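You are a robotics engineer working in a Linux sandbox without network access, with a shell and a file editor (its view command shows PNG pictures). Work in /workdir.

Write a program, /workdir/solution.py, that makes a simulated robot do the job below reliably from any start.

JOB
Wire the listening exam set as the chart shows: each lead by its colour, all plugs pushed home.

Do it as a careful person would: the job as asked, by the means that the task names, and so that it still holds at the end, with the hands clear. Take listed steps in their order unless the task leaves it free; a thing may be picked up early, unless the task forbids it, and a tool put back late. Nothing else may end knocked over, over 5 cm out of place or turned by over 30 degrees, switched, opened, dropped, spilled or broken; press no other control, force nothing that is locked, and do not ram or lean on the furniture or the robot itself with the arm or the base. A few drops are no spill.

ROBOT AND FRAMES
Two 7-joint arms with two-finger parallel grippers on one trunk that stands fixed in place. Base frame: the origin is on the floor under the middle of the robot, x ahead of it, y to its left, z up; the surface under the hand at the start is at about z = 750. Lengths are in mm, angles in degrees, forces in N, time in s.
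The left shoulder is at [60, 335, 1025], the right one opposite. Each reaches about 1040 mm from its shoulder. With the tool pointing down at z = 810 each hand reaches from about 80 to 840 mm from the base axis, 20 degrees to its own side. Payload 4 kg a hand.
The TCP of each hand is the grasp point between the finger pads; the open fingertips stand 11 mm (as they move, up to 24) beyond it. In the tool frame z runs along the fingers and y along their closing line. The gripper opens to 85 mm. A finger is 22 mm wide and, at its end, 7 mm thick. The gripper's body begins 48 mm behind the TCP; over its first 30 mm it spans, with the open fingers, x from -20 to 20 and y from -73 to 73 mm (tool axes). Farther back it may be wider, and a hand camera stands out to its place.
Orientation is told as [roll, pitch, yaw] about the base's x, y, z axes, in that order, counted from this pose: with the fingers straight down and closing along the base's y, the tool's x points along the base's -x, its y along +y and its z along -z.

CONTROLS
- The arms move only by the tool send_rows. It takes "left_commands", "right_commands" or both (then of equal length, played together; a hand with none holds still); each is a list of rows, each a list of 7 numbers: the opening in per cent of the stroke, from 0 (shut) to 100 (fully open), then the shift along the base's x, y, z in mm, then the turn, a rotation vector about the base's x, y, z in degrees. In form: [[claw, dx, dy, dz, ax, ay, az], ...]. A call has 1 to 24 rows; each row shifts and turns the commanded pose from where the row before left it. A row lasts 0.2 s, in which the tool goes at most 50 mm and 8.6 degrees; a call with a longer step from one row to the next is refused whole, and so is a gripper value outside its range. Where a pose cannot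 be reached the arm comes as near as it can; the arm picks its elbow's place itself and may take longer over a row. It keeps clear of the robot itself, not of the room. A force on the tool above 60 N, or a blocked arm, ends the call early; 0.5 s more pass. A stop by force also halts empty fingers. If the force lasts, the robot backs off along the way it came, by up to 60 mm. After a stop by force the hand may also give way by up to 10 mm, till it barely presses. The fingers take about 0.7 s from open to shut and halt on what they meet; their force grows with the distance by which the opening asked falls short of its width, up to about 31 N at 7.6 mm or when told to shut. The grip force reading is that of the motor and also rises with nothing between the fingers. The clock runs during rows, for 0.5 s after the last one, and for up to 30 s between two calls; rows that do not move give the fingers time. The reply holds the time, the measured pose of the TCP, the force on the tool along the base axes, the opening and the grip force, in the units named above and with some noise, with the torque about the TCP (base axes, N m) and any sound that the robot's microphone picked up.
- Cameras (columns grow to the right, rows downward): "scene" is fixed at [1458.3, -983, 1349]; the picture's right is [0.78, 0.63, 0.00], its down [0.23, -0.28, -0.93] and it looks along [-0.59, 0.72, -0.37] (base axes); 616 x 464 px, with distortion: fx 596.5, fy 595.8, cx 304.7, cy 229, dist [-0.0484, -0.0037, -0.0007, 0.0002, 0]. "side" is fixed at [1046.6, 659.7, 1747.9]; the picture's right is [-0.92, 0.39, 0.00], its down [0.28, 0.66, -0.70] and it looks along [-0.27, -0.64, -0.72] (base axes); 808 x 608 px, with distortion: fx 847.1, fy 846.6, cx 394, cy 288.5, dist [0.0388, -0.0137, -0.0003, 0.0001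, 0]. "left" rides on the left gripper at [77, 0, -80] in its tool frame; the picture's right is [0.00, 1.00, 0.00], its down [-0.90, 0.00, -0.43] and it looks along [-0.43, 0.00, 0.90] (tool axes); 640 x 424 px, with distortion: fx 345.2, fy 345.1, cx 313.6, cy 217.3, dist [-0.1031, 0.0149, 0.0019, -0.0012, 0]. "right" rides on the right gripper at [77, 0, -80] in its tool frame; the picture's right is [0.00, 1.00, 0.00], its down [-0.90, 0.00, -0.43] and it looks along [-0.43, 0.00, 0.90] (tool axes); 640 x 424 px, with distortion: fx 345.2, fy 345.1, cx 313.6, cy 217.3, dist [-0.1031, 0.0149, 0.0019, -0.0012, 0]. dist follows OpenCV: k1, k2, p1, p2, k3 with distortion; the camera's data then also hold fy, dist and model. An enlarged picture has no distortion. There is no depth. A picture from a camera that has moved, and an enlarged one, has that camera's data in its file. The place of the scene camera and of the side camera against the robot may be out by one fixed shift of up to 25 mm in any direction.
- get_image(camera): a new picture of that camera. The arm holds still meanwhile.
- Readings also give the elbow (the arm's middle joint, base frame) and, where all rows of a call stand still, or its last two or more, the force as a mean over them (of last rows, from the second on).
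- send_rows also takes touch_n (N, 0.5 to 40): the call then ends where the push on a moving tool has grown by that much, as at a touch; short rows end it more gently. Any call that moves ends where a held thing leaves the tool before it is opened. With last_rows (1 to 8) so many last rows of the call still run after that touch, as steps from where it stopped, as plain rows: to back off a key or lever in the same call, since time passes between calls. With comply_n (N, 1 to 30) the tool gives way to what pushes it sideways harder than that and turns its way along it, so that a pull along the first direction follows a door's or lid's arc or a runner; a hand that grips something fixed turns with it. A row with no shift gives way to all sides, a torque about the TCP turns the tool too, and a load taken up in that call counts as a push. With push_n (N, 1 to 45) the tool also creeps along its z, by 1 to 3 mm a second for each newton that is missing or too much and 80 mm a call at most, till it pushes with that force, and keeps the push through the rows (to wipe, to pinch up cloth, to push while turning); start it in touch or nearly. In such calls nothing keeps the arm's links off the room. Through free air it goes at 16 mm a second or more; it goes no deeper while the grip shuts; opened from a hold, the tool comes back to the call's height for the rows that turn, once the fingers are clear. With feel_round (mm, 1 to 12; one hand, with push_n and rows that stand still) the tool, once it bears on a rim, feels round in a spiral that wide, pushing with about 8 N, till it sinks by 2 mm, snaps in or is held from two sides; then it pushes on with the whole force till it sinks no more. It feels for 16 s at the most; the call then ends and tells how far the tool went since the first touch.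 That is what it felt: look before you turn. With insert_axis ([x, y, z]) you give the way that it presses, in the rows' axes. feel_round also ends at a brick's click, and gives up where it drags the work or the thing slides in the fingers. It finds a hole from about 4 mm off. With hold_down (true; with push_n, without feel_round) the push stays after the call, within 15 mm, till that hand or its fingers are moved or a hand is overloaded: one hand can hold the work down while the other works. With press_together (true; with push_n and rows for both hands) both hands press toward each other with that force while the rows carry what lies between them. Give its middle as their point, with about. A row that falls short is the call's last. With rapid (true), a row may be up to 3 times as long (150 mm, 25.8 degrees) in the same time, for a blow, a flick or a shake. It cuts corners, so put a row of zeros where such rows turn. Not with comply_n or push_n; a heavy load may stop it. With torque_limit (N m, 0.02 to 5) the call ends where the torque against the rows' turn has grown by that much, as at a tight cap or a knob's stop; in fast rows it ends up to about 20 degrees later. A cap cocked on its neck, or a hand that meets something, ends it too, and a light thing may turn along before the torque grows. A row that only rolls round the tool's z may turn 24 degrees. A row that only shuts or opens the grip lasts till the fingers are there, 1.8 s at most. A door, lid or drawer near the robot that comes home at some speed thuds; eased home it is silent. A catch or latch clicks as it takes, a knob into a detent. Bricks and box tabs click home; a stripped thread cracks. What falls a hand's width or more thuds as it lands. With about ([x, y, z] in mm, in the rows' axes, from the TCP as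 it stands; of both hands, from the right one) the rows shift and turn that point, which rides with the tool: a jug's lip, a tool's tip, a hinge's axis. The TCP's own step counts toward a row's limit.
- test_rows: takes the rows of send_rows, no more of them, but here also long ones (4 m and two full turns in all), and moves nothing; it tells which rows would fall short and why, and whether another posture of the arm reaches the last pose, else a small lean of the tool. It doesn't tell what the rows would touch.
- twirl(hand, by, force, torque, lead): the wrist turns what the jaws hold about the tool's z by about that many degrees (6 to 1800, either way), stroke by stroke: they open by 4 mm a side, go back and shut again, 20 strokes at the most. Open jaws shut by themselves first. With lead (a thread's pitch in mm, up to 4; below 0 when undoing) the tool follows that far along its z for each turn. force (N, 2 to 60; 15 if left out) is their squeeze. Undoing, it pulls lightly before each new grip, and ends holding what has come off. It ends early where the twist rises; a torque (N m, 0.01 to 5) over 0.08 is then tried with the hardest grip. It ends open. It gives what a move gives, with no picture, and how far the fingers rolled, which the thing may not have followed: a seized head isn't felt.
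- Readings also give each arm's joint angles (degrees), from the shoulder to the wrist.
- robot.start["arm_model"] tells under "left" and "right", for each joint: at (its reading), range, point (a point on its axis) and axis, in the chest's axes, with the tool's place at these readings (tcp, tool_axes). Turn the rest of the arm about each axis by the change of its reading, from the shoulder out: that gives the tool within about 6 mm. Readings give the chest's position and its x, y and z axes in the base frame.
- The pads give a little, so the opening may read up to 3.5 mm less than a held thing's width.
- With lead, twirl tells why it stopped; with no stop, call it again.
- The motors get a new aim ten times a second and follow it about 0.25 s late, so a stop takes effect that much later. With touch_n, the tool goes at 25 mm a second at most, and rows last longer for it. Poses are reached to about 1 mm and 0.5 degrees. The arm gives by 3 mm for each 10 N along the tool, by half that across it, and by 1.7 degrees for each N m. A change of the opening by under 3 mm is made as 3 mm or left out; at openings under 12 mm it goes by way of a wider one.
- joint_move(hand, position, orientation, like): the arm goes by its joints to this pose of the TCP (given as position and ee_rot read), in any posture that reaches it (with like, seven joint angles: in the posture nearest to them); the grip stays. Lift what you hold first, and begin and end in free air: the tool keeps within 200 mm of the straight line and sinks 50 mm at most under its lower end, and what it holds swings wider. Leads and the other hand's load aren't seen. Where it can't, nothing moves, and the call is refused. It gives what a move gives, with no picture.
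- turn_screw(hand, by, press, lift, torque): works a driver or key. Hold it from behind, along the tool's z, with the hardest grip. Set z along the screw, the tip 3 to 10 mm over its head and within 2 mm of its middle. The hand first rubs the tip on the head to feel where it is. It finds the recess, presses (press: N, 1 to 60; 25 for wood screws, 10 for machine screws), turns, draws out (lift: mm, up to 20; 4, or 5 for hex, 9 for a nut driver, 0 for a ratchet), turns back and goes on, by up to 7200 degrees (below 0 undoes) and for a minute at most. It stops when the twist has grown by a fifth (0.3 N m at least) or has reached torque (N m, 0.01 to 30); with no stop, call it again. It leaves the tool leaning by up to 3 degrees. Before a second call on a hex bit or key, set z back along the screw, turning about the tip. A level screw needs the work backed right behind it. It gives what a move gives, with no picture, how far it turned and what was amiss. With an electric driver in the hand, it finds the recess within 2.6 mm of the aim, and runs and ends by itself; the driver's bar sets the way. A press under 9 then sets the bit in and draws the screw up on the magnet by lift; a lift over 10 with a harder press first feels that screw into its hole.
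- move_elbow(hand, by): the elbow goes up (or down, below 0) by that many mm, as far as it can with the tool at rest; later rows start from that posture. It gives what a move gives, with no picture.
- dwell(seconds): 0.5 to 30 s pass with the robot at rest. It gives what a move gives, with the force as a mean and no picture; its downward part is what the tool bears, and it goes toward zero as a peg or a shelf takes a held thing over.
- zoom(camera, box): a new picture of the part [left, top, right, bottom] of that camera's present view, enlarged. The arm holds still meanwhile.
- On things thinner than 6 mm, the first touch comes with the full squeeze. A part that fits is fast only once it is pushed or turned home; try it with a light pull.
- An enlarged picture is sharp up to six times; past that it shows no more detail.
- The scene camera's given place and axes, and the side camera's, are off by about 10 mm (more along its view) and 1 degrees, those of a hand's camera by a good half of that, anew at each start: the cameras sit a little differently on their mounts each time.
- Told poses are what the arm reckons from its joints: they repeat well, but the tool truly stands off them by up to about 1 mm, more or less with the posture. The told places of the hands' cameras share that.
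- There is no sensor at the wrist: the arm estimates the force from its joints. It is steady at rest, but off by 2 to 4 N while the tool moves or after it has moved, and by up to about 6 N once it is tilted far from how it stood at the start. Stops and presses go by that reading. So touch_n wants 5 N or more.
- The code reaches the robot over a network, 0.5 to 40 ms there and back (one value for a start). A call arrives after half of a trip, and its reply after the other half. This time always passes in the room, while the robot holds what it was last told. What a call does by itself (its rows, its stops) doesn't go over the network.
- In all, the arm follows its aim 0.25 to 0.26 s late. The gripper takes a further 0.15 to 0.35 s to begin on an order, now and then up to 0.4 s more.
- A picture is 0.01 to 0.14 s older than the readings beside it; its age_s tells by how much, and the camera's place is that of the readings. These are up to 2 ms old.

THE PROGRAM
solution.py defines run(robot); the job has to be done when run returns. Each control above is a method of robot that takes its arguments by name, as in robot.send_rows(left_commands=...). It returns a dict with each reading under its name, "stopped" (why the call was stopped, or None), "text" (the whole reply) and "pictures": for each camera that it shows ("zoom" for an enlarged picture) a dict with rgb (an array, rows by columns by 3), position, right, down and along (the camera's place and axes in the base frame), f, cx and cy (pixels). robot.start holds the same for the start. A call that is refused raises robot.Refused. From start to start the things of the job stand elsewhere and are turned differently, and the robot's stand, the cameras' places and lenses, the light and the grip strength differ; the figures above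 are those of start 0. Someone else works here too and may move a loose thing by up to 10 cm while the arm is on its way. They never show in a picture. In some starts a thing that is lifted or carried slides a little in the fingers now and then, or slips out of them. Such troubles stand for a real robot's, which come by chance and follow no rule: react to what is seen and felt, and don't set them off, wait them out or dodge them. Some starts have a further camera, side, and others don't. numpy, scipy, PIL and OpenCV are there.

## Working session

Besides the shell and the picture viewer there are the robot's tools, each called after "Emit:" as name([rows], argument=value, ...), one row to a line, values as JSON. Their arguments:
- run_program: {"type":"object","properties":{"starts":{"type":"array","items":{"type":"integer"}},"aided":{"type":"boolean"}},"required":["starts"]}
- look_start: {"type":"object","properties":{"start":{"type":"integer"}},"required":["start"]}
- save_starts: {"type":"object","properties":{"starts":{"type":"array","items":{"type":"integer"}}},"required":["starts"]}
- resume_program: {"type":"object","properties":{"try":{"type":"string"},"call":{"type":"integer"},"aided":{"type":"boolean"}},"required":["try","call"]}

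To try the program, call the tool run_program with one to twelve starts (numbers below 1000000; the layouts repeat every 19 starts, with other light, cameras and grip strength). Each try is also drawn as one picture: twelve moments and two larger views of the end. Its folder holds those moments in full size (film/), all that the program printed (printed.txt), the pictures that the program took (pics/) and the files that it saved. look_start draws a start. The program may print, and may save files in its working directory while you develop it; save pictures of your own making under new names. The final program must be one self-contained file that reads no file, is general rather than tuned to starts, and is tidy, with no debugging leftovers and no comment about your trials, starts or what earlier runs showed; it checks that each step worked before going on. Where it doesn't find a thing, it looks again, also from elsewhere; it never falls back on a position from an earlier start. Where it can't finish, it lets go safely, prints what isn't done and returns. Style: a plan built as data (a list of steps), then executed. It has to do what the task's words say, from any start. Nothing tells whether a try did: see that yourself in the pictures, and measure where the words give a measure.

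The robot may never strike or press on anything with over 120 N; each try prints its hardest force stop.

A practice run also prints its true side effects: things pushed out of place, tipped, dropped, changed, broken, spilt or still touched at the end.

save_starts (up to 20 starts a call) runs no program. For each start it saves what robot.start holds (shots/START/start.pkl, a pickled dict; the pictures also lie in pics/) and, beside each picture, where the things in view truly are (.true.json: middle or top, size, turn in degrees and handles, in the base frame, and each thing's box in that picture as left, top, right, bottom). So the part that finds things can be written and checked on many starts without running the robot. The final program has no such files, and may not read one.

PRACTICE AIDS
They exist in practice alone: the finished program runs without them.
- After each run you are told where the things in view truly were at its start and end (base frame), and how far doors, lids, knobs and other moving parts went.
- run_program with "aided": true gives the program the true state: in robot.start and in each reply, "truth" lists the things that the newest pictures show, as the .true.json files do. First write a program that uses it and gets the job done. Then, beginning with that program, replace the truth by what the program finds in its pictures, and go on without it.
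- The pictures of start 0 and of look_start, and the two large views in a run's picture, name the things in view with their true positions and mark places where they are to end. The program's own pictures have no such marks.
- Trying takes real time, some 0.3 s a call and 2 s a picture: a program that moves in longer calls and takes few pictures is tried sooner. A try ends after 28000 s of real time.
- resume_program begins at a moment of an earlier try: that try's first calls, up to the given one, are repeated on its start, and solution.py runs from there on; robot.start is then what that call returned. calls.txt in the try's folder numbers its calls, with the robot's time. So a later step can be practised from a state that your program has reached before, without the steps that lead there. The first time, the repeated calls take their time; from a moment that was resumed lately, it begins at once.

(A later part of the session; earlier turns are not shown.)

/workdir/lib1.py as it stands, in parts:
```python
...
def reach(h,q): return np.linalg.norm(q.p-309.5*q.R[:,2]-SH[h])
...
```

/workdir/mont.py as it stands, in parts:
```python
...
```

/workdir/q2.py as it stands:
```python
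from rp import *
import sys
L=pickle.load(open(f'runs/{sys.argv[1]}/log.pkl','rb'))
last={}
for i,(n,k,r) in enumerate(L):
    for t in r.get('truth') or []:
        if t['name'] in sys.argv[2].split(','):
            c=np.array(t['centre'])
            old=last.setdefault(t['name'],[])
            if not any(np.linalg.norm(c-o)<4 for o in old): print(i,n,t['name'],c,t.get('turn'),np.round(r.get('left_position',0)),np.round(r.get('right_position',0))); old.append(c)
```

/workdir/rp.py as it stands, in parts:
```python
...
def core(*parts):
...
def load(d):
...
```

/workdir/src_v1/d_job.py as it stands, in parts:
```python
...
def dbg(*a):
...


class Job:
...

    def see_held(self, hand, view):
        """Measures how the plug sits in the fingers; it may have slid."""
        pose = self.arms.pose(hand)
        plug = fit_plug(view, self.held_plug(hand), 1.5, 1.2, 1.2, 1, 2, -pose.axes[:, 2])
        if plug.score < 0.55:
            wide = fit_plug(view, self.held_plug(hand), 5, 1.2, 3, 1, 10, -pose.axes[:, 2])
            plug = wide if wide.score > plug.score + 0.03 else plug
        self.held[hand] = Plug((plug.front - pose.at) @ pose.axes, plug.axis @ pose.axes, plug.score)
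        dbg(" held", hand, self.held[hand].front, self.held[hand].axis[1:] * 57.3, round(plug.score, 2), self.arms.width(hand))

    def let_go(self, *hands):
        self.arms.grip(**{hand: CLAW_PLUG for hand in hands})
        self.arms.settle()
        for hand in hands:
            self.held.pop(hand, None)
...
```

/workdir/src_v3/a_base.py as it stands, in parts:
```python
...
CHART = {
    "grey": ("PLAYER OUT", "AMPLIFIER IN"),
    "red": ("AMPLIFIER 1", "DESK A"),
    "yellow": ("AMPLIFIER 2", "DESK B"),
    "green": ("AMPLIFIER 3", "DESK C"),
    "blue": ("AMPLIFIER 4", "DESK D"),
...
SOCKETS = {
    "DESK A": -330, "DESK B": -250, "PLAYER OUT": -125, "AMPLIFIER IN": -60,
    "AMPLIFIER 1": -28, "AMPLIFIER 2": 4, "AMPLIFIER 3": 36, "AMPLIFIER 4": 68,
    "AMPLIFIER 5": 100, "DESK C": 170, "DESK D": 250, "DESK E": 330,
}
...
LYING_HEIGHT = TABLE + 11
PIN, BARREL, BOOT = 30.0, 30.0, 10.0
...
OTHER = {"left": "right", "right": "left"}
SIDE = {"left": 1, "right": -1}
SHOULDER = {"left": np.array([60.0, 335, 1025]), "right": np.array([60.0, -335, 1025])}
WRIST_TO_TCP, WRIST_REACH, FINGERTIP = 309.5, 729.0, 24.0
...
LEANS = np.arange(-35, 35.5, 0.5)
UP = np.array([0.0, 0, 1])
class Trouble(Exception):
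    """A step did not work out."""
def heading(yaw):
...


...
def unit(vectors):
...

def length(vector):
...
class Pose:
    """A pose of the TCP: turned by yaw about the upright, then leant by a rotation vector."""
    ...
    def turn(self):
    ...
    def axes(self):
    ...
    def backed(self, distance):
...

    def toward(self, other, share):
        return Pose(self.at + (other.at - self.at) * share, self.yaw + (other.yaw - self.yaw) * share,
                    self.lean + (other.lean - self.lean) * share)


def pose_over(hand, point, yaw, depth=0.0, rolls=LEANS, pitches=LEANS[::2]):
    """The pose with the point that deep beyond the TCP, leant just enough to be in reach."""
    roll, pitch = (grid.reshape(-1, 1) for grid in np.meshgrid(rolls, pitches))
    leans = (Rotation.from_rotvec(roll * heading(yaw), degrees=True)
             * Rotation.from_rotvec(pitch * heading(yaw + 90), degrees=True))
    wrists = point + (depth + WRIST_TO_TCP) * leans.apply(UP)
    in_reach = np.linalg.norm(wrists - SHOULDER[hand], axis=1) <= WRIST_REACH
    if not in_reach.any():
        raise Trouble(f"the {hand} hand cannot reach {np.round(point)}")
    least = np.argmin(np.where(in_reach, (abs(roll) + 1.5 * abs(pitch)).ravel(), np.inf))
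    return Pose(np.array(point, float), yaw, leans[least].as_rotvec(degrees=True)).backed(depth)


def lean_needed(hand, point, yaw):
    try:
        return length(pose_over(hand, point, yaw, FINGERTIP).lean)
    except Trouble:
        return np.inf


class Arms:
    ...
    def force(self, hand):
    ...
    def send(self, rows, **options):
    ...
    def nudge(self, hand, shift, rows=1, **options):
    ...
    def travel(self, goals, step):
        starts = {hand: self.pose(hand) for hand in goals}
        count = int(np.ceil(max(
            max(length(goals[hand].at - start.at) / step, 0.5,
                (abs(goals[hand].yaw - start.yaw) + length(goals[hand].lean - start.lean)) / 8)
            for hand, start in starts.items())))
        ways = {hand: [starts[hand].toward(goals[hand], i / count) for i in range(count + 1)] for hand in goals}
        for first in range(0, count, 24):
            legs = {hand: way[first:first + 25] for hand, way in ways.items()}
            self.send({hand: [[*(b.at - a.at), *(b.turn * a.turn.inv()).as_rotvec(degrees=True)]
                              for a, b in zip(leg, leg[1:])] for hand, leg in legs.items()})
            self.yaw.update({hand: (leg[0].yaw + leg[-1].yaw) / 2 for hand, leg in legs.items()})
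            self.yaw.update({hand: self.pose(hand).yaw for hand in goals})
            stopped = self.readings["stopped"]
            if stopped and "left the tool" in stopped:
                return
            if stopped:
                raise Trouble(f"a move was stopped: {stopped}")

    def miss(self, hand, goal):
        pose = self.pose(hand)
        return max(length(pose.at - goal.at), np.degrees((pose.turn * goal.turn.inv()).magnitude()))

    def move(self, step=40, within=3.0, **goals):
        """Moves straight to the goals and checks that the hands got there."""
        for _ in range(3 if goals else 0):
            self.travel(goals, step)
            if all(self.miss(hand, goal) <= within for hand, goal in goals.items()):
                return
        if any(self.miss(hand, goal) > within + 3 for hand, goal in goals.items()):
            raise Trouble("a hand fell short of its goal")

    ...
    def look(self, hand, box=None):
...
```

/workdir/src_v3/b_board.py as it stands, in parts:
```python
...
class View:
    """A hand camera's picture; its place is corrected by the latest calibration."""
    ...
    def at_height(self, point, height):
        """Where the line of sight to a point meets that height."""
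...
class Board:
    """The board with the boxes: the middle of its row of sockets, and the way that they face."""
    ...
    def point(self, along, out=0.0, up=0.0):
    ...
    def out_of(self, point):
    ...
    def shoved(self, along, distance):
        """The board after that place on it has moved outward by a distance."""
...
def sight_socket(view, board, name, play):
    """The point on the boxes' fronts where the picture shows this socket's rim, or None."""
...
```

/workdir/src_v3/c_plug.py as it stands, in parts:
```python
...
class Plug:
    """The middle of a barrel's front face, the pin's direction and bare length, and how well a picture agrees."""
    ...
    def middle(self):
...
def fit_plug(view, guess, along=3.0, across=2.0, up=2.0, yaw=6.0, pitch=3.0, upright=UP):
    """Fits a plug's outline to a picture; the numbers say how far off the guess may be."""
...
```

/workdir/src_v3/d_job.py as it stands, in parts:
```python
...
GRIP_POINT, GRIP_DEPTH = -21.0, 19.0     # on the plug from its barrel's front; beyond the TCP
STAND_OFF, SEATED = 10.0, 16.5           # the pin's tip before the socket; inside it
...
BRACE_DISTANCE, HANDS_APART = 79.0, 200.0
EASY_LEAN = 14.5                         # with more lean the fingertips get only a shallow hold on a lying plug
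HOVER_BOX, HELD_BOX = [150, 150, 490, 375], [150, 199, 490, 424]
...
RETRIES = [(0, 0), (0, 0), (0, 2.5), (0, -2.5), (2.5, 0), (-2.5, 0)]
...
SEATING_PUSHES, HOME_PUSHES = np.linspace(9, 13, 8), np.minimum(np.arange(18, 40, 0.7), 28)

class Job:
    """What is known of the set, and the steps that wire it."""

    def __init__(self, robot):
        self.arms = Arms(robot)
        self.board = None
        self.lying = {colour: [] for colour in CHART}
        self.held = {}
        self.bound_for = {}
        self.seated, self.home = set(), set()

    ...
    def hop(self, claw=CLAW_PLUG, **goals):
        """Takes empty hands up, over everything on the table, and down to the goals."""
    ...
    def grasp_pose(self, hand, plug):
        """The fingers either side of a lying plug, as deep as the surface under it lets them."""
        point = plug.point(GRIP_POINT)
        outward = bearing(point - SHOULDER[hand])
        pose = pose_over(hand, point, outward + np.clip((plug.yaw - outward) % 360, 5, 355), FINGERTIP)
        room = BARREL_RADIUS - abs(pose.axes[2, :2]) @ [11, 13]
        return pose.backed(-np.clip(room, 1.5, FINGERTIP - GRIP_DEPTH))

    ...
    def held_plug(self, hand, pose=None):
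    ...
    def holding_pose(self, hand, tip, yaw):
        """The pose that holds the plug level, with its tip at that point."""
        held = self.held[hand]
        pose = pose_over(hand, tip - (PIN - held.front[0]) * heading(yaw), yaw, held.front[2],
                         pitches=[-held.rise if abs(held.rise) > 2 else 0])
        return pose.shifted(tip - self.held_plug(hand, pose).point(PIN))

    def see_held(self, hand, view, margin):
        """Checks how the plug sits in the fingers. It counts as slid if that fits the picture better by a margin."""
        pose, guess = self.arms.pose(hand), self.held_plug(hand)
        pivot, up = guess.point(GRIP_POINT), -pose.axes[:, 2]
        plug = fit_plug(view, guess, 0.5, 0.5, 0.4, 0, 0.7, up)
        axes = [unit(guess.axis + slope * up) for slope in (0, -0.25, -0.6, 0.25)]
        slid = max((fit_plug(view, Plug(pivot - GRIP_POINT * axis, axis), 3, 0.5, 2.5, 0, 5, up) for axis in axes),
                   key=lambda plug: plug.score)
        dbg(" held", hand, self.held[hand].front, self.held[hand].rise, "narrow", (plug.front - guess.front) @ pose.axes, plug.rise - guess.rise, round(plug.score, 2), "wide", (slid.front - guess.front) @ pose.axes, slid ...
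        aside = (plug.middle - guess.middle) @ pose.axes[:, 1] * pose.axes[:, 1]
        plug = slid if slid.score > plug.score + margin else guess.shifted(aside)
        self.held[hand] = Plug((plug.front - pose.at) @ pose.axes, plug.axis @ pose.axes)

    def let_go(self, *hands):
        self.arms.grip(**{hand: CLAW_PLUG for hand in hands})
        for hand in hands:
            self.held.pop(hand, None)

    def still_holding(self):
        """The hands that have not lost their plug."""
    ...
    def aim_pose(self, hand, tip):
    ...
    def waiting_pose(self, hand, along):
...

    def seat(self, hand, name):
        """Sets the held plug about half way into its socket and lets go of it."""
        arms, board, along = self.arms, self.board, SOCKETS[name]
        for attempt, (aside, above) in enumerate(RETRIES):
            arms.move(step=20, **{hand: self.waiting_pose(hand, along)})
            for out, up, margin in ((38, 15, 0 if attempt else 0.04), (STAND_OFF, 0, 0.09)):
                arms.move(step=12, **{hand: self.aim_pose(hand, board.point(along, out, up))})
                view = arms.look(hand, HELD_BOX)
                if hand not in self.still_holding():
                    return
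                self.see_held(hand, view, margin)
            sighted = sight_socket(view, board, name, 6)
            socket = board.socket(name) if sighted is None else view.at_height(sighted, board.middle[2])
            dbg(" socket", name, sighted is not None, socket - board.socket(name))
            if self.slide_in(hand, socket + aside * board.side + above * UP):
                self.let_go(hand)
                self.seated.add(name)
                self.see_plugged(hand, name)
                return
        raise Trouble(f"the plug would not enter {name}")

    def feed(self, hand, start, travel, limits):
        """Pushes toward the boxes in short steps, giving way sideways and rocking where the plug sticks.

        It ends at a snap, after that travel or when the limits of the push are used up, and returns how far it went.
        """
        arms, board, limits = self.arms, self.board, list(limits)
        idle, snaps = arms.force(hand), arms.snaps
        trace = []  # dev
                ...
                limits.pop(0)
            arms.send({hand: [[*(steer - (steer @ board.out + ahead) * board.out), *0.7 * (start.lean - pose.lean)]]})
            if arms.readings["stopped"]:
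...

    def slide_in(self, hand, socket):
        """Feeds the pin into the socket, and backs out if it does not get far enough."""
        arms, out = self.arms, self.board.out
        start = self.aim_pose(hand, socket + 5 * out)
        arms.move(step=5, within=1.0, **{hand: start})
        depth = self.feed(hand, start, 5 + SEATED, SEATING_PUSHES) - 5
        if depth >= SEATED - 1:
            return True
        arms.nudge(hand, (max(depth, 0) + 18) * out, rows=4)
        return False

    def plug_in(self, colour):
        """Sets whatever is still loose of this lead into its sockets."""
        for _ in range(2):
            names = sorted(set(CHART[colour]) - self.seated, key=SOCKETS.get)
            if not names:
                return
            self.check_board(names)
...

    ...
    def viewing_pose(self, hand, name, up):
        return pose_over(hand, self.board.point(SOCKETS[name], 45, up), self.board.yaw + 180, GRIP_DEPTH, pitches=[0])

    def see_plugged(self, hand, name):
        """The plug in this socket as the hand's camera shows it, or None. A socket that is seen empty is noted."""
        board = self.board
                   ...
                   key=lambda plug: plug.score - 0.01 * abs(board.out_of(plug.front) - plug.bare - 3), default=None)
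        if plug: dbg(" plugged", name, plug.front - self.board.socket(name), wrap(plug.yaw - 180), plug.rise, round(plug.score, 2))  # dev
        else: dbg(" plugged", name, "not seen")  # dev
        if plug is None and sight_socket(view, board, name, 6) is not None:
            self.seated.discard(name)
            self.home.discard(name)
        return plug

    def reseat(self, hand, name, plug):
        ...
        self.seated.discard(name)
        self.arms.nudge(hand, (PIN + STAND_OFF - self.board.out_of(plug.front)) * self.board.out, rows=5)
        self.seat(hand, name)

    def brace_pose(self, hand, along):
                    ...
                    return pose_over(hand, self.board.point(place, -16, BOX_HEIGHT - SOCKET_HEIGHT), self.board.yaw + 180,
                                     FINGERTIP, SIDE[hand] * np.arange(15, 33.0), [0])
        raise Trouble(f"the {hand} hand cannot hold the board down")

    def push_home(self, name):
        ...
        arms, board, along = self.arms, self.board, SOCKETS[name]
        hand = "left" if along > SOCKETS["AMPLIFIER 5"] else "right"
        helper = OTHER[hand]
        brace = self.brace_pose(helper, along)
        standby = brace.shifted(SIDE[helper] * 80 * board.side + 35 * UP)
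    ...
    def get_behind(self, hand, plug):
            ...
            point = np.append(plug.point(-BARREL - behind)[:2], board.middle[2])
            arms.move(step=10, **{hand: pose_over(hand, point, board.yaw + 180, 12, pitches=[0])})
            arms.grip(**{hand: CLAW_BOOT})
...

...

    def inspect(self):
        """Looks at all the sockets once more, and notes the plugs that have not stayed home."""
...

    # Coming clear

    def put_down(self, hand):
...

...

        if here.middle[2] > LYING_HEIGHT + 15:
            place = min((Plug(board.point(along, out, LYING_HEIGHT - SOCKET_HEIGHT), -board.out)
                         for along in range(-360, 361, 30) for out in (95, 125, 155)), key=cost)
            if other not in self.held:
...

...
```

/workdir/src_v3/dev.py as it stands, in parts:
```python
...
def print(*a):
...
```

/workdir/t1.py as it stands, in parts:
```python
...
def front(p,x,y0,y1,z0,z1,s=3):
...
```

```bash
cd /workdir; cat > e21.py <<'E'
from rp import *
m=core('a_base','b_board','c_plug')
D=pickle.load(open('held_45.pkl','rb'))+pickle.load(open('held_49.pkl','rb'))
E={'prior':[],'narrow':[],'wide':[]}
for d in D:
    p=m.Pose(*d['pose']); t=d['truth']; c=(np.array(t['centre'])-p.at)@p.axes; tr=t['tilt']-90
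    if np.linalg.norm(c-[-16,0,19])>10: continue
    if d['doubtful']:
        if abs(d['post'][0][0]-d['prior'][0][0])>0.01: print('ACCEPTED 2nd',d['run'],d['i'],d['prior'][0],d['post'][0],c)
        continue
    pic=dict(d['pic']); pic['rgb']=cv2.imdecode(pic['rgb'],1); v=m.View(d['hand'],pic,d['err'])
    f,a=d['prior']; g=m.Plug(p.at+p.axes@f,p.axes@a); up=-p.axes[:,2]
    n=m.fit_plug(v,g,.5,.5,.4,0,.7,up); w=m.fit_plug(v,g,3,.5,2.5,0,5,up)
    row=[]
    for k,q in zip(E,(g,n,w)):
        e=(q.point(-5)-t['centre'])@p.axes; er=q.rise-tr; tipz=e[2]-35*np.radians(er)
        E[k].append([*e,er,tipz]); row.append(np.round([e[0],e[2],er,tipz],1))
    if 'ER 3' in d['name'] or abs(row[0][3])>1.5 or abs(row[2][3])>1.5: print(d['run'][-2:],d['i'],d['name'],*row,round(w.score-n.score,3))
for k in E: print(k,np.mean(E[k],0),np.std(E[k],0))
E
python e21.py
```

```text
45 342 AMPLIFIER 3 [-0.4  1.7  0.7  1.2] [-0.9  1.2  1.1  0.5] [-1.3  1.7  1.4  0.8] 0.003
47 342 AMPLIFIER 3 [-0.6  1.8  0.7  1.4] [-0.7  1.5  0.6  1.1] [-1.9  2.5  1.4  1.7] 0.007
48 357 AMPLIFIER 3 [ 1.7  2.3 -4.7  5.2] [ 0.1  1.  -2.7  2.6] [-1.4  0.9  1.7 -0.2] 0.157
48 484 PLAYER OUT [ 0.2 -1.1  1.1 -1.7] [ 0.4 -0.6  0.4 -0.8] [-0.9  1.   1.   0.4] 0.039
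49 351 AMPLIFIER 3 [-2.6  3.1  1.   2.5] [-3.2  2.6  1.5  1.6] [-4.1  3.6  2.1  2.3] -0.005
50 347 AMPLIFIER 3 [-0.5  2.2 -2.   3.4] [-0.6  1.   0.3  0.8] [-1.7  2.   1.8  0.9] -0.004
46 348 AMPLIFIER 3 [-0.1  1.7  0.8  1.2] [-0.6  1.4  0.9  0.9] [-0.6  1.4  0.9  0.9] 0.001
46 379 AMPLIFIER 3 [ 3.2  2.3 -0.3  2.5] [ 2.9  1.9 -0.1  1.9] [-1.2  1.2  0.5  0.9] 0.335
46 409 AMPLIFIER 3 [ 2.1  2.2 -0.2  2.3] [-0.9  0.4  0.9 -0.2] [-1.5  0.9  1.   0.3] -0.0
ACCEPTED 2nd 016_start46 412 [-26.17  -0.1   19.29] [-29.37  -0.08  17.66] [-23.1   -0.29  16.5 ]
46 494 AMPLIFIER 3 [0.1 0.6 0.5 0.3] [-0.2 -0.4  2.6 -2. ] [ 1.4 -1.  -0.7 -0.6] 0.026
ACCEPTED 2nd 016_start46 499 [-20.79   0.31  18.61] [-18.57   0.54  14.28] [-14.37   0.32  15.95]
prior [ 0.37 -0.1   0.   -0.09  0.06] [0.89 0.69 0.99 0.96 1.16]
narrow [-0.01  0.17  0.01 -0.01  0.02] [0.76 0.75 0.75 0.74 0.75]
wide [-0.84  0.2   0.77  0.57  0.42] [0.86 0.75 0.82 0.64 0.57]
```

```bash
cd /workdir; cat > ed.py <<'E'
def sub(path, old, new):
    s=open(path).read(); assert s.count(old)==1,(path,old,s.count(old)); open(path,'w').write(s.replace(old,new))
def between(path, a, b, new):
    s=open(path).read(); i=s.index(a); j=s.index(b,i) if b else len(s); open(path,'w').write(s[:i]+new+s[j:])
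A,B,C,D='src/a_base.py','src/b_board.py','src/c_plug.py','src/d_job.py'
E
python - <<'E'
from ed import *
between(A,'def pose_over(','def lean_needed(','''def pose_over(hand, point, yaw, depth=0.0, pitch=0.0, rolls=LEANS, nods=LEANS[::2]):
    """The pose with the point that deep beyond the TCP: so pitched, then rolled and nodded just enough to be in reach."""
    roll, nod = (grid.reshape(-1, 1) for grid in np.meshgrid(rolls, nods))
    leans = (Rotation.from_rotvec(roll * heading(yaw), degrees=True)
             * Rotation.from_rotvec((pitch + nod) * heading(yaw + 90), degrees=True))
    wrists = point + (depth + WRIST_TO_TCP) * leans.apply(UP)
    in_reach = np.linalg.norm(wrists - SHOULDER[hand], axis=1) <= WRIST_REACH
    if not in_reach.any():
        raise Trouble(f"the {hand} hand cannot reach {np.round(point)}")
    least = np.argmin(np.where(in_reach, (abs(roll) + 1.5 * abs(nod)).ravel(), np.inf))
    return Pose(np.array(point, float), yaw, leans[least].as_rotvec(degrees=True)).backed(depth)


''')
sub(A,'''    def toward(self, other, share):''','''    def turn_to(self, other):
        return (other.turn * self.turn.inv()).as_rotvec(degrees=True)

    def toward(self, other, share):''')
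sub(A,'''            self.send({hand: [[*(b.at - a.at), *(b.turn * a.turn.inv()).as_rotvec(degrees=True)]
                              for a, b in zip(leg, leg[1:])] for hand, leg in legs.items()})''',
'''            self.send({hand: [[*(b.at - a.at), *a.turn_to(b)] for a, b in zip(leg, leg[1:])] for hand, leg in legs.items()})''')
sub(A,"return max(length(pose.at - goal.at), np.degrees((pose.turn * goal.turn.inv()).magnitude()))","return max(length(pose.at - goal.at), length(pose.turn_to(goal)))")
sub(A,'''                return
        if any(self.miss(hand, goal) > within + 3''','''                return
            if any(length(self.force(hand)) > 14 for hand in goals):
                raise Trouble("a hand ran into something")
        if any(self.miss(hand, goal) > within + 3''')
sub(D,'''        pose = pose_over(hand, point, outward + np.clip((plug.yaw - outward) % 360, 5, 355), FINGERTIP)
''','''        yaw = outward + np.clip((plug.yaw - outward) % 360, 5, 355)
        pose = pose_over(hand, point, yaw, FINGERTIP, -plug.rise * (abs(plug.rise) > LEVEL))
''')
sub(D,'''        pose = pose_over(hand, tip - (PIN - held.front[0]) * heading(yaw), yaw, held.front[2],
                         pitches=[-held.rise if abs(held.rise) > 2 else 0])
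''','''        pose = pose_over(hand, tip - (PIN - held.front[0]) * heading(yaw), yaw, held.front[2],
                         -held.rise * (abs(held.rise) > LEVEL), nods=[0])
''')
sub(D,'''EASY_LEAN = 14.5 ''','''LEVEL = 2.0                              # a plug that slopes less counts as level
EASY_LEAN = 14.5 ''')
sub(D,"GRIP_DEPTH, pitches=[0])","GRIP_DEPTH, nods=[0])")
sub(D,"board.yaw + 180, 12, pitches=[0])","board.yaw + 180, 12, nods=[0])")
sub(D,"FINGERTIP, SIDE[hand] * np.arange(15, 33.0), [0])","FINGERTIP, rolls=SIDE[hand] * np.arange(15, 33.0), nods=[0])")
between(D,'    def see_held(','    def let_go(','''    def see_held(self, hand, view):
        """Measures how the plug sits in the fingers. It counts as slid only if that fits the picture clearly better."""
        pose, guess = self.arms.pose(hand), self.held_plug(hand)
        pivot, up = guess.point(GRIP_POINT), -pose.axes[:, 2]
        plug = fit_plug(view, guess, 0.7, 0.5, 0.6, 0, 1, up)
        axes = [unit(guess.axis + slope * up) for slope in (0, -0.25, -0.6, 0.25)]
        slid = max((fit_plug(view, Plug(pivot - GRIP_POINT * axis, axis), 3, 0.5, 2.5, 0, 5, up) for axis in axes),
                   key=lambda plug: plug.score)
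        dbg(" held", hand, self.held[hand].front, self.held[hand].rise, "narrow", (plug.front - guess.front) @ pose.axes, plug.rise - guess.rise, round(plug.score, 2), "wide", (slid.front - guess.front) @ pose.axes, slid.rise - guess.rise, str(round(slid.score - plug.score, 3)))
        if slid.score > plug.score + 0.03:
            plug = slid
        self.held[hand] = Plug((plug.front - pose.at) @ pose.axes, plug.axis @ pose.axes)

''')
between(D,'    def seat(','    def feed(','''    def see_socket(self, view, name, play):
        """Where the picture shows a socket, or else where it should be. A board that has been shoved is noted."""
        board, sighted = self.board, sight_socket(view, self.board, name, play)
        socket = board.socket(name) if sighted is None else view.at_height(sighted, board.middle[2])
        dbg(" socket", name, sighted is not None, socket - board.socket(name))
        if abs(board.out_of(socket)) > 2.5:
            self.board = board.shoved(SOCKETS[name], board.out_of(socket))
        return socket

    def seat(self, hand, name):
        """Sets the held plug about half way into its socket and lets go of it."""
        arms, along = self.arms, SOCKETS[name]
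        for aside, above in RETRIES:
            arms.move(step=20, **{hand: self.waiting_pose(hand, along)})
            # From here the pin is seen against the plain foot of the box, clear of the lettering.
            arms.move(step=12, **{hand: self.aim_pose(hand, self.board.point(along, 38, 15))})
            view = arms.look(hand, HELD_BOX)
            if hand not in self.still_holding():
                return
            self.see_held(hand, view)
            arms.move(step=12, **{hand: self.aim_pose(hand, self.see_socket(view, name, 11) + STAND_OFF * self.board.out)})
            socket = self.see_socket(arms.look(hand, HELD_BOX), name, 6)
            if hand not in self.still_holding():
                return
            if self.slide_in(hand, socket + aside * self.board.side + above * UP):
                self.let_go(hand)
                self.seated.add(name)
                self.see_plugged(hand, name)
                return
        raise Trouble(f"the plug would not enter {name}")

''')
sub(D,"*0.7 * (start.lean - pose.lean)]]})","*0.7 * pose.turn_to(start)]]})")
between(D,'    def slide_in(','    def plug_in(','''    def slide_in(self, hand, socket):
        """Feeds the pin into the socket, and backs out if it does not get far enough."""
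        start = self.aim_pose(hand, socket + 5 * self.board.out)
        self.arms.move(step=5, within=1.0, **{hand: start})
        if self.feed(hand, start, 5 + SEATED, SEATING_PUSHES) >= 4 + SEATED:
            return True
        self.draw_back(hand)
        return False

    def draw_back(self, hand):
        """Takes the held plug straight out from the boxes."""
        distance = 25 - self.board.out_of(self.held_plug(hand).point(PIN))
        if distance > 5:
            self.arms.nudge(hand, distance * self.board.out, rows=8)

''')
sub(D,'''        self.arms.nudge(hand, (PIN + STAND_OFF - self.board.out_of(plug.front)) * self.board.out, rows=5)
''','''        self.draw_back(hand)
''')
sub(D,'''        for _ in range(2):
            names = sorted(set(CHART[colour]) - self.seated, key=SOCKETS.get)
''','''        for _ in range(2):
            self.look_into([name for name in CHART[colour] if name in self.tried - self.seated])
            names = sorted(set(CHART[colour]) - self.seated, key=SOCKETS.get)
''')
sub(D,'''        arms, along = self.arms, SOCKETS[name]
        for aside''','''        arms, along = self.arms, SOCKETS[name]
        self.tried.add(name)
        for aside''')
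sub(D,"self.seated, self.home = set(), set()","self.tried, self.seated, self.home = set(), set(), set()")
sub(D,'''        if plug is None and sight_socket(view, board, name, 6) is not None:
            self.seated.discard(name)
''','''        if plug:
            self.seated.add(name)
        elif sight_socket(view, board, name, 6) is not None:
            self.seated.discard(name)
''')
sub(D,'''"""The plug in this socket as the hand's camera shows it, or None. A socket that is seen empty is noted."""''','''"""The plug in this socket as the hand's camera shows it, or None; notes whether the socket is taken."""''')
sub(D,'''                self.let_go(hand)
                self.seated.add(name)
                self.see_plugged(hand, name)
''','''                self.let_go(hand)
                self.seated.add(name)
                self.see_plugged(hand, name)
''')
between(D,'    def inspect(','    # Coming clear','''    def look_into(self, names):
        """Looks at these sockets from close by, and notes which are taken and which plugs have not stayed home."""
        for name in names:
            hand = working_hand(name)
            self.hop(**{hand: self.viewing_pose(hand, name, 40), OTHER[hand]: self.aside(OTHER[hand], self.board.socket(name))})
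            plug = self.see_plugged(hand, name)
            if plug and self.board.out_of(plug.front) > 6:
                self.home.discard(name)

    def inspect(self):
        self.look_into([name for name in SOCKETS if name in self.tried])

''')
sub(D,'''        hand = "left" if along > SOCKETS["AMPLIFIER 5"] else "right"
        helper = OTHER[hand]
''','''        hand = working_hand(name)
        helper = OTHER[hand]
''')
sub(D,'''class Job:
''','''def working_hand(name):
    return "left" if SOCKETS[name] > SOCKETS["AMPLIFIER 5"] else "right"


class Job:
''')
sub(D,'''        if here.middle[2] > LYING_HEIGHT + 15:
''','''        if here.middle[2] > LYING_HEIGHT + 15:
            self.draw_back(hand)
''')
E
sh mk.sh; grep -n "pitches" src/[abcd]_*.py
cat > e22.py <<'E'
from rp import *
m=core('a_base','b_board','c_plug')
D=pickle.load(open('held_45.pkl','rb'))+pickle.load(open('held_49.pkl','rb'))
res={}
for d in D:
    if d['doubtful'] or (d['run'][-2:]=='46' and 370<d['i']<520): continue
    pic=dict(d['pic']); pic['rgb']=cv2.imdecode(pic['rgb'],1); v=m.View(d['hand'],pic,d['err']); b=m.Board(*d['board'])
    for sh in ((0,0),(8,0),(-8,0),(0,6),(13,0),(-13,0),(0,25)):
        bb=m.Board(b.middle+sh[0]*b.out+sh[1]*b.side,b.yaw); s=m.sight_socket(v,bb,d['name'],11)
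        e=None if s is None else np.linalg.norm(v.at_height(s,791)-b.socket(d['name']))
        res.setdefault(sh,[]).append(-1 if e is None else e)
        if sh==(0,0) and (e is None or e>2): print(d['run'],d['i'],d['name'],e)
for sh,e in res.items(): e=np.array(e); print(sh,'none',(e<0).sum(),'bad',(e>2.5).sum(),'n',len(e),np.round(e[e>2.5]))
E
python e22.py
```

```text
1274 solution.py
016_start48 357 AMPLIFIER 3 None
(0, 0) none 1 bad 0 n 71 []
(8, 0) none 36 bad 0 n 71 []
(-8, 0) none 1 bad 0 n 71 []
(0, 6) none 1 bad 0 n 71 []
(13, 0) none 36 bad 0 n 71 []
(-13, 0) none 0 bad 0 n 71 []
(0, 25) none 64 bad 7 n 71 [23. 21. 21. 34. 21. 31. 21.]
```

Emit:
run_program(starts=[46,57,59,60,61,62], aided=true)

```text
start 46: the program ran to its end; ended at 932 s after 923 calls; force stops 0; side effects: none; picture: runs/017_start46/film.png
truly, at the start (base frame, mm): grey lead middle [794.0, -10.0, 757.0]; grey plug middle [794.0, -220.0, 761.0], turned -178.0 degrees; grey plug middle [794.0, 200.0, 761.0], turned -2.0 degrees; red lead middle [692.0, 15.0, 757.0]; red plug middle [692.0, -195.0, 761.0], turned -4.0 degrees; red plug middle [692.0, 225.0, 761.0], turned -108.0 degrees; yellow lead middle [862.0, -20.0, 757.0]; yellow plug middle [862.0, -230.0, 762.0], turned -95.0 degrees; yellow plug middle [862.0, 190.0, 761.0], turned -2.0 degrees; green lead middle [760.0, 25.0, 757.0]; green plug middle [760.0, -185.0, 761.0], turned -8.0 degrees; green plug middle [760.0, 235.0, 762.0], turned -104.0 degrees; blue lead middle [828.0, 10.0, 757.0]; blue plug middle [828.0, -200.0, 761.0], turned -178.0 degrees; blue plug middle [828.0, 220.0, 761.0], turned -2.0 degrees; white lead middle [726.0, -25.0, 757.0]
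truly, at the end (base frame, mm): grey lead middle [749.0, -89.0, 772.0]; grey plug middle [632.0, -125.0, 791.0], turned -92.0 degrees; grey plug middle [634.0, -60.0, 791.0], turned 88.0 degrees; red lead middle [707.0, -179.0, 777.0]; red plug middle [632.0, -330.0, 791.0], turned -93.0 degrees; red plug middle [633.0, -28.0, 791.0], turned 72.0 degrees; yellow lead middle [729.0, -121.0, 779.0]; yellow plug middle [633.0, -250.0, 791.0], turned 92.0 degrees; yellow plug middle [633.0, 4.0, 791.0], turned 89.0 degrees; green lead middle [746.0, 108.0, 772.0]; green plug middle [634.0, 36.0, 791.0], turned -92.0 degrees; green plug middle [633.0, 170.0, 791.0], turned -87.0 degrees; blue lead middle [742.0, 163.0, 775.0]; blue plug middle [633.0, 68.0, 791.0], turned 91.0 degrees; blue plug middle [634.0, 250.0, 791.0], turned -86.0 degrees; white lead middle [733.0, 218.0, 773.0]
[924] All twelve plugs are home.

start 57: the program ran to its end; ended at 882 s after 899 calls; force stops 0; side effects: none; picture: runs/017_start57/film.png
truly, at the start (base frame, mm): grey lead middle [744.0, -110.0, 757.0]; grey plug middle [744.0, -320.0, 761.0], turned -178.0 degrees; grey plug middle [744.0, 100.0, 761.0], turned -2.0 degrees; red lead middle [642.0, -85.0, 757.0]; red plug middle [642.0, -295.0, 761.0], turned -4.0 degrees; red plug middle [642.0, 125.0, 761.0], turned -108.0 degrees; yellow lead middle [812.0, -120.0, 757.0]; yellow plug middle [812.0, -330.0, 762.0], turned -95.0 degrees; yellow plug middle [812.0, 90.0, 761.0], turned -2.0 degrees; green lead middle [710.0, -75.0, 757.0]; green plug middle [710.0, -285.0, 761.0], turned -8.0 degrees; green plug middle [710.0, 135.0, 762.0], turned -104.0 degrees; blue lead middle [778.0,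 -90.0, 757.0]; blue plug middle [778.0, -300.0, 761.0], turned -178.0 degrees; blue plug middle [778.0, 120.0, 761.0], turned -2.0 degrees; white lead middle [676.0, -125.0, 757.0]
truly, at the end (base frame, mm): grey lead middle [691.0, -199.0, 772.0]; grey plug middle [574.0, -236.0, 791.0], turned -93.0 degrees; grey plug middle [575.0, -171.0, 791.0], turned 85.0 degrees; red lead middle [649.0, -290.0, 777.0]; red plug middle [576.0, -441.0, 791.0], turned -108.0 degrees; red plug middle [575.0, -139.0, 791.0], turned 87.0 degrees; yellow lead middle [671.0, -232.0, 779.0]; yellow plug middle [576.0, -361.0, 791.0], turned 98.0 degrees; yellow plug middle [574.0, -107.0, 791.0], turned 89.0 degrees; green lead middle [688.0, -3.0, 772.0]; green plug middle [575.0, -75.0, 791.0], turned -92.0 degrees; green plug middle [574.0, 59.0, 791.0], turned -88.0 degrees; blue lead middle [684.0, 51.0, 775.0]; blue plug middle [575.0, -43.0, 791.0], turned -102.0 degrees; blue plug middle [574.0, 139.0, 791.0], turned 88.0 degrees; white lead middle [675.0, 107.0, 772.0]
[900] All twelve plugs are home.

start 59: the program ran to its end; ended at 885 s after 897 calls; force stops 0; side effects: none; picture: runs/017_start59/film.png
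truly, at the start (base frame, mm): grey lead middle [744.0, -110.0, 757.0]; grey plug middle [744.0, -320.0, 761.0], turned -178.0 degrees; grey plug middle [744.0, 100.0, 761.0], turned -2.0 degrees; red lead middle [642.0, -85.0, 757.0]; red plug middle [642.0, -295.0, 761.0], turned -4.0 degrees; red plug middle [642.0, 125.0, 761.0], turned -108.0 degrees; yellow lead middle [812.0, -120.0, 757.0]; yellow plug middle [812.0, -330.0, 762.0], turned -95.0 degrees; yellow plug middle [812.0, 90.0, 761.0], turned -2.0 degrees; green lead middle [710.0, -75.0, 757.0]; green plug middle [710.0, -285.0, 761.0], turned -8.0 degrees; green plug middle [710.0, 135.0, 762.0], turned -104.0 degrees; blue lead middle [778.0, -90.0, 757.0]; blue plug middle [778.0, -300.0, 761.0], turned -178.0 degrees; blue plug middle [778.0, 120.0, 761.0], turned -2.0 degrees; white lead middle [676.0, -125.0, 757.0]
truly, at the end (base frame, mm): grey lead middle [691.0, -198.0, 772.0]; grey plug middle [575.0, -236.0, 791.0], turned -93.0 degrees; grey plug middle [574.0, -170.0, 791.0], turned 89.0 degrees; red lead middle [650.0, -289.0, 777.0]; red plug middle [577.0, -440.0, 791.0], turned -106.0 degrees; red plug middle [575.0, -139.0, 791.0], turned -79.0 degrees; yellow lead middle [671.0, -231.0, 779.0]; yellow plug middle [576.0, -360.0, 791.0], turned 94.0 degrees; yellow plug middle [574.0, -107.0, 791.0], turned 89.0 degrees; green lead middle [687.0, -2.0, 772.0]; green plug middle [575.0, -75.0, 791.0], turned -91.0 degrees; green plug middle [573.0, 59.0, 791.0], turned -87.0 degrees; blue lead middle [682.0, 52.0, 775.0]; blue plug middle [573.0, -43.0, 791.0], turned -99.0 degrees; blue plug middle [572.0, 139.0, 791.0], turned 87.0 degrees; white lead middle [672.0,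 107.0, 772.0]
[898] All twelve plugs are home.

start 60: the program ran to its end; ended at 944 s after 935 calls; force stops 0; side effects: none; picture: runs/017_start60/film.png
truly, at the start (base frame, mm): grey lead middle [797.0, -61.0, 757.0]; grey plug middle [798.0, -271.0, 761.0], turned -178.0 degrees; grey plug middle [797.0, 149.0, 761.0], turned -2.0 degrees; red lead middle [695.0, -37.0, 757.0]; red plug middle [696.0, -247.0, 761.0], turned -4.0 degrees; red plug middle [694.0, 173.0, 761.0], turned -108.0 degrees; yellow lead middle [865.0, -71.0, 757.0]; yellow plug middle [866.0, -281.0, 762.0], turned -95.0 degrees; yellow plug middle [865.0, 139.0, 761.0], turned -2.0 degrees; green lead middle [763.0, -27.0, 757.0]; green plug middle [764.0, -237.0, 761.0], turned -8.0 degrees; green plug middle [762.0, 183.0, 762.0], turned -104.0 degrees; blue lead middle [831.0, -41.0, 757.0]; blue plug middle [832.0, -251.0, 761.0], turned -178.0 degrees; blue plug middle [830.0, 169.0, 761.0], turned -2.0 degrees; white lead middle [729.0, -77.0, 757.0]
truly, at the end (base frame, mm): grey lead middle [742.0, -137.0, 773.0]; grey plug middle [627.0, -174.0, 791.0], turned 104.0 degrees; grey plug middle [625.0, -109.0, 791.0], turned 90.0 degrees; red lead middle [701.0, -228.0, 777.0]; red plug middle [629.0, -379.0, 791.0], turned -93.0 degrees; red plug middle [626.0, -77.0, 791.0], turned 88.0 degrees; yellow lead middle [723.0, -169.0, 780.0]; yellow plug middle [628.0, -299.0, 791.0], turned 93.0 degrees; yellow plug middle [626.0, -45.0, 791.0], turned 89.0 degrees; green lead middle [738.0, 59.0, 772.0]; green plug middle [625.0, -13.0, 791.0], turned -91.0 degrees; green plug middle [625.0, 121.0, 791.0], turned 76.0 degrees; blue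 lead middle [733.0, 113.0, 775.0]; blue plug middle [624.0, 19.0, 791.0], turned 93.0 degrees; blue plug middle [624.0, 201.0, 791.0], turned 88.0 degrees; white lead middle [724.0, 169.0, 773.0]
[936] All twelve plugs are home.

start 61: the program ran to its end; ended at 983 s after 944 calls; force stops 0; side effects: none; picture: runs/017_start61/film.png
truly, at the start (base frame, mm): grey lead middle [794.0, -110.0, 757.0]; grey plug middle [794.0, -320.0, 761.0], turned -178.0 degrees; grey plug middle [794.0, 100.0, 761.0], turned -2.0 degrees; red lead middle [692.0, -85.0, 757.0]; red plug middle [692.0, -295.0, 761.0], turned -4.0 degrees; red plug middle [692.0, 125.0, 761.0], turned -108.0 degrees; yellow lead middle [862.0, -120.0, 757.0]; yellow plug middle [862.0, -330.0, 762.0], turned -95.0 degrees; yellow plug middle [862.0, 90.0, 761.0], turned -2.0 degrees; green lead middle [760.0, -75.0, 757.0]; green plug middle [760.0, -285.0, 761.0], turned -8.0 degrees; green plug middle [760.0, 135.0, 762.0], turned -104.0 degrees; blue lead middle [828.0, -90.0, 757.0]; blue plug middle [828.0, -300.0, 761.0], turned -178.0 degrees; blue plug middle [828.0, 120.0, 761.0], turned -2.0 degrees; white lead middle [726.0, -125.0, 757.0]
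truly, at the end (base frame, mm): grey lead middle [745.0, -209.0, 773.0]; grey plug middle [630.0, -245.0, 791.0], turned 91.0 degrees; grey plug middle [629.0, -180.0, 791.0], turned 89.0 degrees; red lead middle [703.0, -300.0, 777.0]; red plug middle [627.0, -449.0, 791.0], turned -93.0 degrees; red plug middle [630.0, -148.0, 791.0], turned 88.0 degrees; yellow lead middle [725.0, -242.0, 780.0]; yellow plug middle [627.0, -369.0, 791.0], turned 92.0 degrees; yellow plug middle [630.0, -116.0, 791.0], turned 89.0 degrees; green lead middle [744.0, -18.0, 771.0]; green plug middle [631.0, -84.0, 791.0], turned -91.0 degrees; green plug middle [632.0, 50.0, 791.0], turned -88.0 degrees; blue lead middle [741.0, 41.0, 774.0]; blue plug middle [632.0, -52.0, 791.0], turned 92.0 degrees; blue plug middle [632.0, 130.0, 791.0], turned 87.0 degrees; white lead middle [732.0, 96.0, 771.0]
[503] plug in the grey lead: the left hand cannot reach [ 712. -180.  806.]
[945] All twelve plugs are home.

start 62: the program ran to its end; ended at 913 s after 922 calls; force stops 0; side effects: none; picture: runs/017_start62/film.png
truly, at the start (base frame, mm): grey lead middle [794.0, -10.0, 757.0]; grey plug middle [794.0, -220.0, 761.0], turned -178.0 degrees; grey plug middle [794.0, 200.0, 761.0], turned -2.0 degrees; red lead middle [692.0, 15.0, 757.0]; red plug middle [692.0, -195.0, 761.0], turned -4.0 degrees; red plug middle [692.0, 225.0, 761.0], turned -108.0 degrees; yellow lead middle [862.0, -20.0, 757.0]; yellow plug middle [862.0, -230.0, 762.0], turned -95.0 degrees; yellow plug middle [862.0, 190.0, 761.0], turned -2.0 degrees; green lead middle [760.0, 25.0, 757.0]; green plug middle [760.0, -185.0, 761.0], turned -8.0 degrees; green plug middle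 [760.0, 235.0, 762.0], turned -104.0 degrees; blue lead middle [828.0, 10.0, 757.0]; blue plug middle [828.0, -200.0, 761.0], turned -178.0 degrees; blue plug middle [828.0, 220.0, 761.0], turned -2.0 degrees; white lead middle [726.0, -25.0, 757.0]
truly, at the end (base frame, mm): grey lead middle [748.0, -88.0, 772.0]; grey plug middle [632.0, -125.0, 791.0], turned -98.0 degrees; grey plug middle [633.0, -60.0, 791.0], turned 89.0 degrees; red lead middle [708.0, -178.0, 778.0]; red plug middle [633.0, -330.0, 791.0], turned 96.0 degrees; red plug middle [632.0, -28.0, 791.0], turned 82.0 degrees; yellow lead middle [728.0, -121.0, 779.0]; yellow plug middle [632.0, -250.0, 791.0], turned 95.0 degrees; yellow plug middle [632.0, 4.0, 791.0], turned 88.0 degrees; green lead middle [745.0, 108.0, 772.0]; green plug middle [632.0, 36.0, 791.0], turned -92.0 degrees; green plug middle [632.0, 170.0, 791.0], turned -85.0 degrees; blue lead middle [742.0, 162.0, 775.0]; blue plug middle [632.0, 68.0, 791.0], turned 91.0 degrees; blue plug middle [632.0, 250.0, 791.0], turned 87.0 degrees; white lead middle [732.0, 218.0, 774.0]
[923] All twelve plugs are home.
```

```bash
cd /workdir; for s in 57 59 60 61; do echo == $s; grep -E "board|track|found|cannot|shift" runs/017_start$s/dbg.txt | cut -c1-200; python q2.py 017_start$s "red plug" | cut -c1-150 | tail -6; done
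```

```text
== 57
[4] == find the board 17.1
[32] board [ 569.8 -110.6  790.9] 0.1 [ 0.2 -0.4  0. ] {'left': array([-5.1,  6. ,  0. , -0.4,  0.2, -0.5]), 'right': array([ 0.9,  3.2, -3.4,  0.6, -0.2, -0.5])}
[36] found {'grey': [(744, -324, 763, -90, 0.75), (744, 105, 764, 91, 0.72)], 'red': [(642, -300, 761, -90, 0.71), (643, 129, 763, 90, 0.66)], 'yellow': [(811, 95, 766, 91, 0.74), (811, -334, 763, -89
[40] track [ 569.9 -110.9  790.9] 0.0 9 set()
[170] shift green [  -0.2 -140.    -0. ] 140.0
[193] track [ 569.4 -110.7  790.9] 0.0 8 set()
[330] track [ 569.7 -110.8  790.9] 0.0 7 set()
[464] track [ 569.7 -110.8  790.9] 0.1 5 set()
[592] track [ 569.6 -110.6  790.9] 0.0 3 set()
[721] track [ 569.9 -110.6  790.9] 0.0 2 set()
101 send_rows red plug [ 589. -139.  790.] None [ 606. -137.  810.] [ 610. -338.  866.]
125 send_rows red plug [ 585. -139.  791.] None [556. -53. 839.] [ 621. -140.  805.]
134 send_rows red plug [ 579. -139.  791.] None [557. -53. 839.] [ 615. -139.  804.]
137 send_rows red plug [ 575. -139.  791.] None [558. -52. 839.] [ 614. -139.  798.]
160 send_rows red plug [ 582. -440.  791.] None [ 558. -350.  838.] [ 617. -440.  804.]
162 send_rows red plug [ 577. -441.  791.] None [ 558. -350.  838.] [ 613. -440.  804.]
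== 59
[4] == find the board 16.5
[32] board [ 569.2 -110.2  790.9] 0.5 [-0.7  1.  -0. ] {'left': array([-1. ,  1.3, -4.9, -0.4, -0.1, -0.3]), 'right': array([-1. ,  3.8, -5.3, -0. ,  0.2, -0.1])}
[36] found {'grey': [(745, -326, 761, -90, 0.73), (744, 106, 763, 90, 0.71)], 'red': [(643, -300, 762, -90, 0.69), (642, 131, 763, 90, 0.68)], 'yellow': [(811, 96, 763, 89, 0.74), (812, -335, 763, -90
[40] track [ 569.  -110.   790.9] 0.6 9 set()
[172] shift green [   0.3 -130.    -0. ] 130.0
[195] track [ 569.4 -110.4  790.9] 0.6 8 set()
[325] track [ 568.9 -110.2  790.9] 0.6 7 set()
[453] track [ 569.2 -110.3  790.9] 0.4 5 set()
[594] track [ 569.3 -110.4  790.9] 0.7 3 set()
[727] track [ 568.9 -110.4  790.9] 0.5 2 set()
126 send_rows red plug [ 585. -139.  791.] None [556. -52. 838.] [ 621. -140.  804.]
129 send_rows red plug [ 581. -139.  791.] None [557. -52. 838.] [ 618. -139.  804.]
131 send_rows red plug [ 576. -139.  791.] None [558. -52. 838.] [ 613. -139.  804.]
153 send_rows red plug [ 588. -440.  791.] None [ 561. -349.  836.] [ 624. -440.  804.]
162 send_rows red plug [ 584. -440.  791.] None [ 561. -349.  836.] [ 620. -441.  803.]
164 send_rows red plug [ 580. -440.  791.] None [ 561. -349.  836.] [ 616. -441.  803.]
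== 60
[4] == find the board 17.1
[32] board [620.6 -49.6 791. ] 0.4 [-1.5  1.3 -0.1] {'left': array([ 3. , -2.3, -4.7, -0.2, -0.2, -0.1]), 'right': array([ 2.1, -2.4,  2.5, -0.3, -0.3, -0.3])}
[36] found {'grey': [(798, -277, 763, -90, 0.73), (795, 153, 764, 90, 0.72)], 'red': [(696, -253, 761, -90, 0.69), (694, 178, 764, 91, 0.69)], 'yellow': [(862, 144, 765, 91, 0.75), (866, -287, 763, -9
[40] track [620.  -49.2 791. ] 0.6 9 set()
[175] shift green [   0.7 -120.    -0. ] 120.0
[198] track [621.1 -49.9 791. ] 0.7 8 set()
[331] track [620.3 -49.8 791. ] 0.6 7 set()
[465] track [619.7 -49.5 791. ] 0.6 5 set()
[616] track [621.  -49.9 791. ] 0.8 3 set()
[740] shift yellow [-25.3  39.6   0. ] 77.0
[763] track [619.4 -49.7 791. ] 0.6 2 set()
126 send_rows red plug [636. -78. 791.] None [608.  10. 839.] [673. -79. 804.]
133 send_rows red plug [631. -77. 791.] None [608.  10. 839.] [667. -79. 804.]
135 send_rows red plug [626. -77. 791.] None [608.  10. 839.] [663. -78. 803.]
158 send_rows red plug [ 639. -379.  792.] None [ 612. -288.  838.] [ 675. -380.  804.]
165 send_rows red plug [ 635. -379.  791.] None [ 613. -288.  837.] [ 671. -380.  803.]
167 send_rows red plug [ 631. -379.  791.] None [ 614. -288.  837.] [ 667. -380.  804.]
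== 61
[4] == find the board 17.0
[32] board [ 624.3 -119.4  791. ] -0.6 [-1.2  0.2  0. ] {'left': array([ 3.1,  0.5,  5.8, -0.1,  0.1, -0.3]), 'right': array([-0.5,  4.7,  2.5,  0.2,  0. , -0.1])}
[36] found {'grey': [(794, -325, 761, -91, 0.75), (793, 105, 763, 90, 0.71)], 'red': [(692, -299, 763, -90, 0.7), (691, 129, 763, 90, 0.67)], 'yellow': [(860, 95, 763, 89, 0.73), (861, -334, 764, -90,
[40] track [ 623.9 -119.3  791. ] -0.5 8 set()
[177] shift green [   0.5 -160.     0. ] 220.0
[200] track [ 624.8 -119.3  791. ] -0.5 8 set()
[338] track [ 624.7 -119.4  791. ] -0.4 7 set()
[462] track [ 624.  -119.3  791. ] -0.4 5 set()
[503] plug in the grey lead: the left hand cannot reach [ 712. -180.  806.]
[519] track [ 624.3 -119.2  791. ] -0.4 4 set()
[527] found {'grey': [(721, -58, 762, 171, 0.72)]}
[627] track [ 625.  -119.6  791. ] -0.3 3 set()
[748] shift yellow [-25.3 100.1  -0. ] 113.3
[771] track [ 624.  -119.7  791. ] -0.3 2 set()
137 send_rows red plug [ 639. -148.  791.] None [614. -61. 839.] [ 675. -149.  802.]
141 send_rows red plug [ 634. -148.  791.] None [614. -61. 839.] [ 670. -148.  803.]
143 send_rows red plug [ 630. -148.  791.] None [614. -61. 839.] [ 666. -149.  803.]
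164 send_rows red plug [ 637. -449.  791.] None [ 611. -282.  837.] [ 674. -449.  804.]
167 send_rows red plug [ 633. -449.  791.] None [ 611. -282.  837.] [ 669. -449.  804.]
169 send_rows red plug [ 629. -449.  791.] None [ 611. -282.  837.] [ 665. -449.  804.]
```

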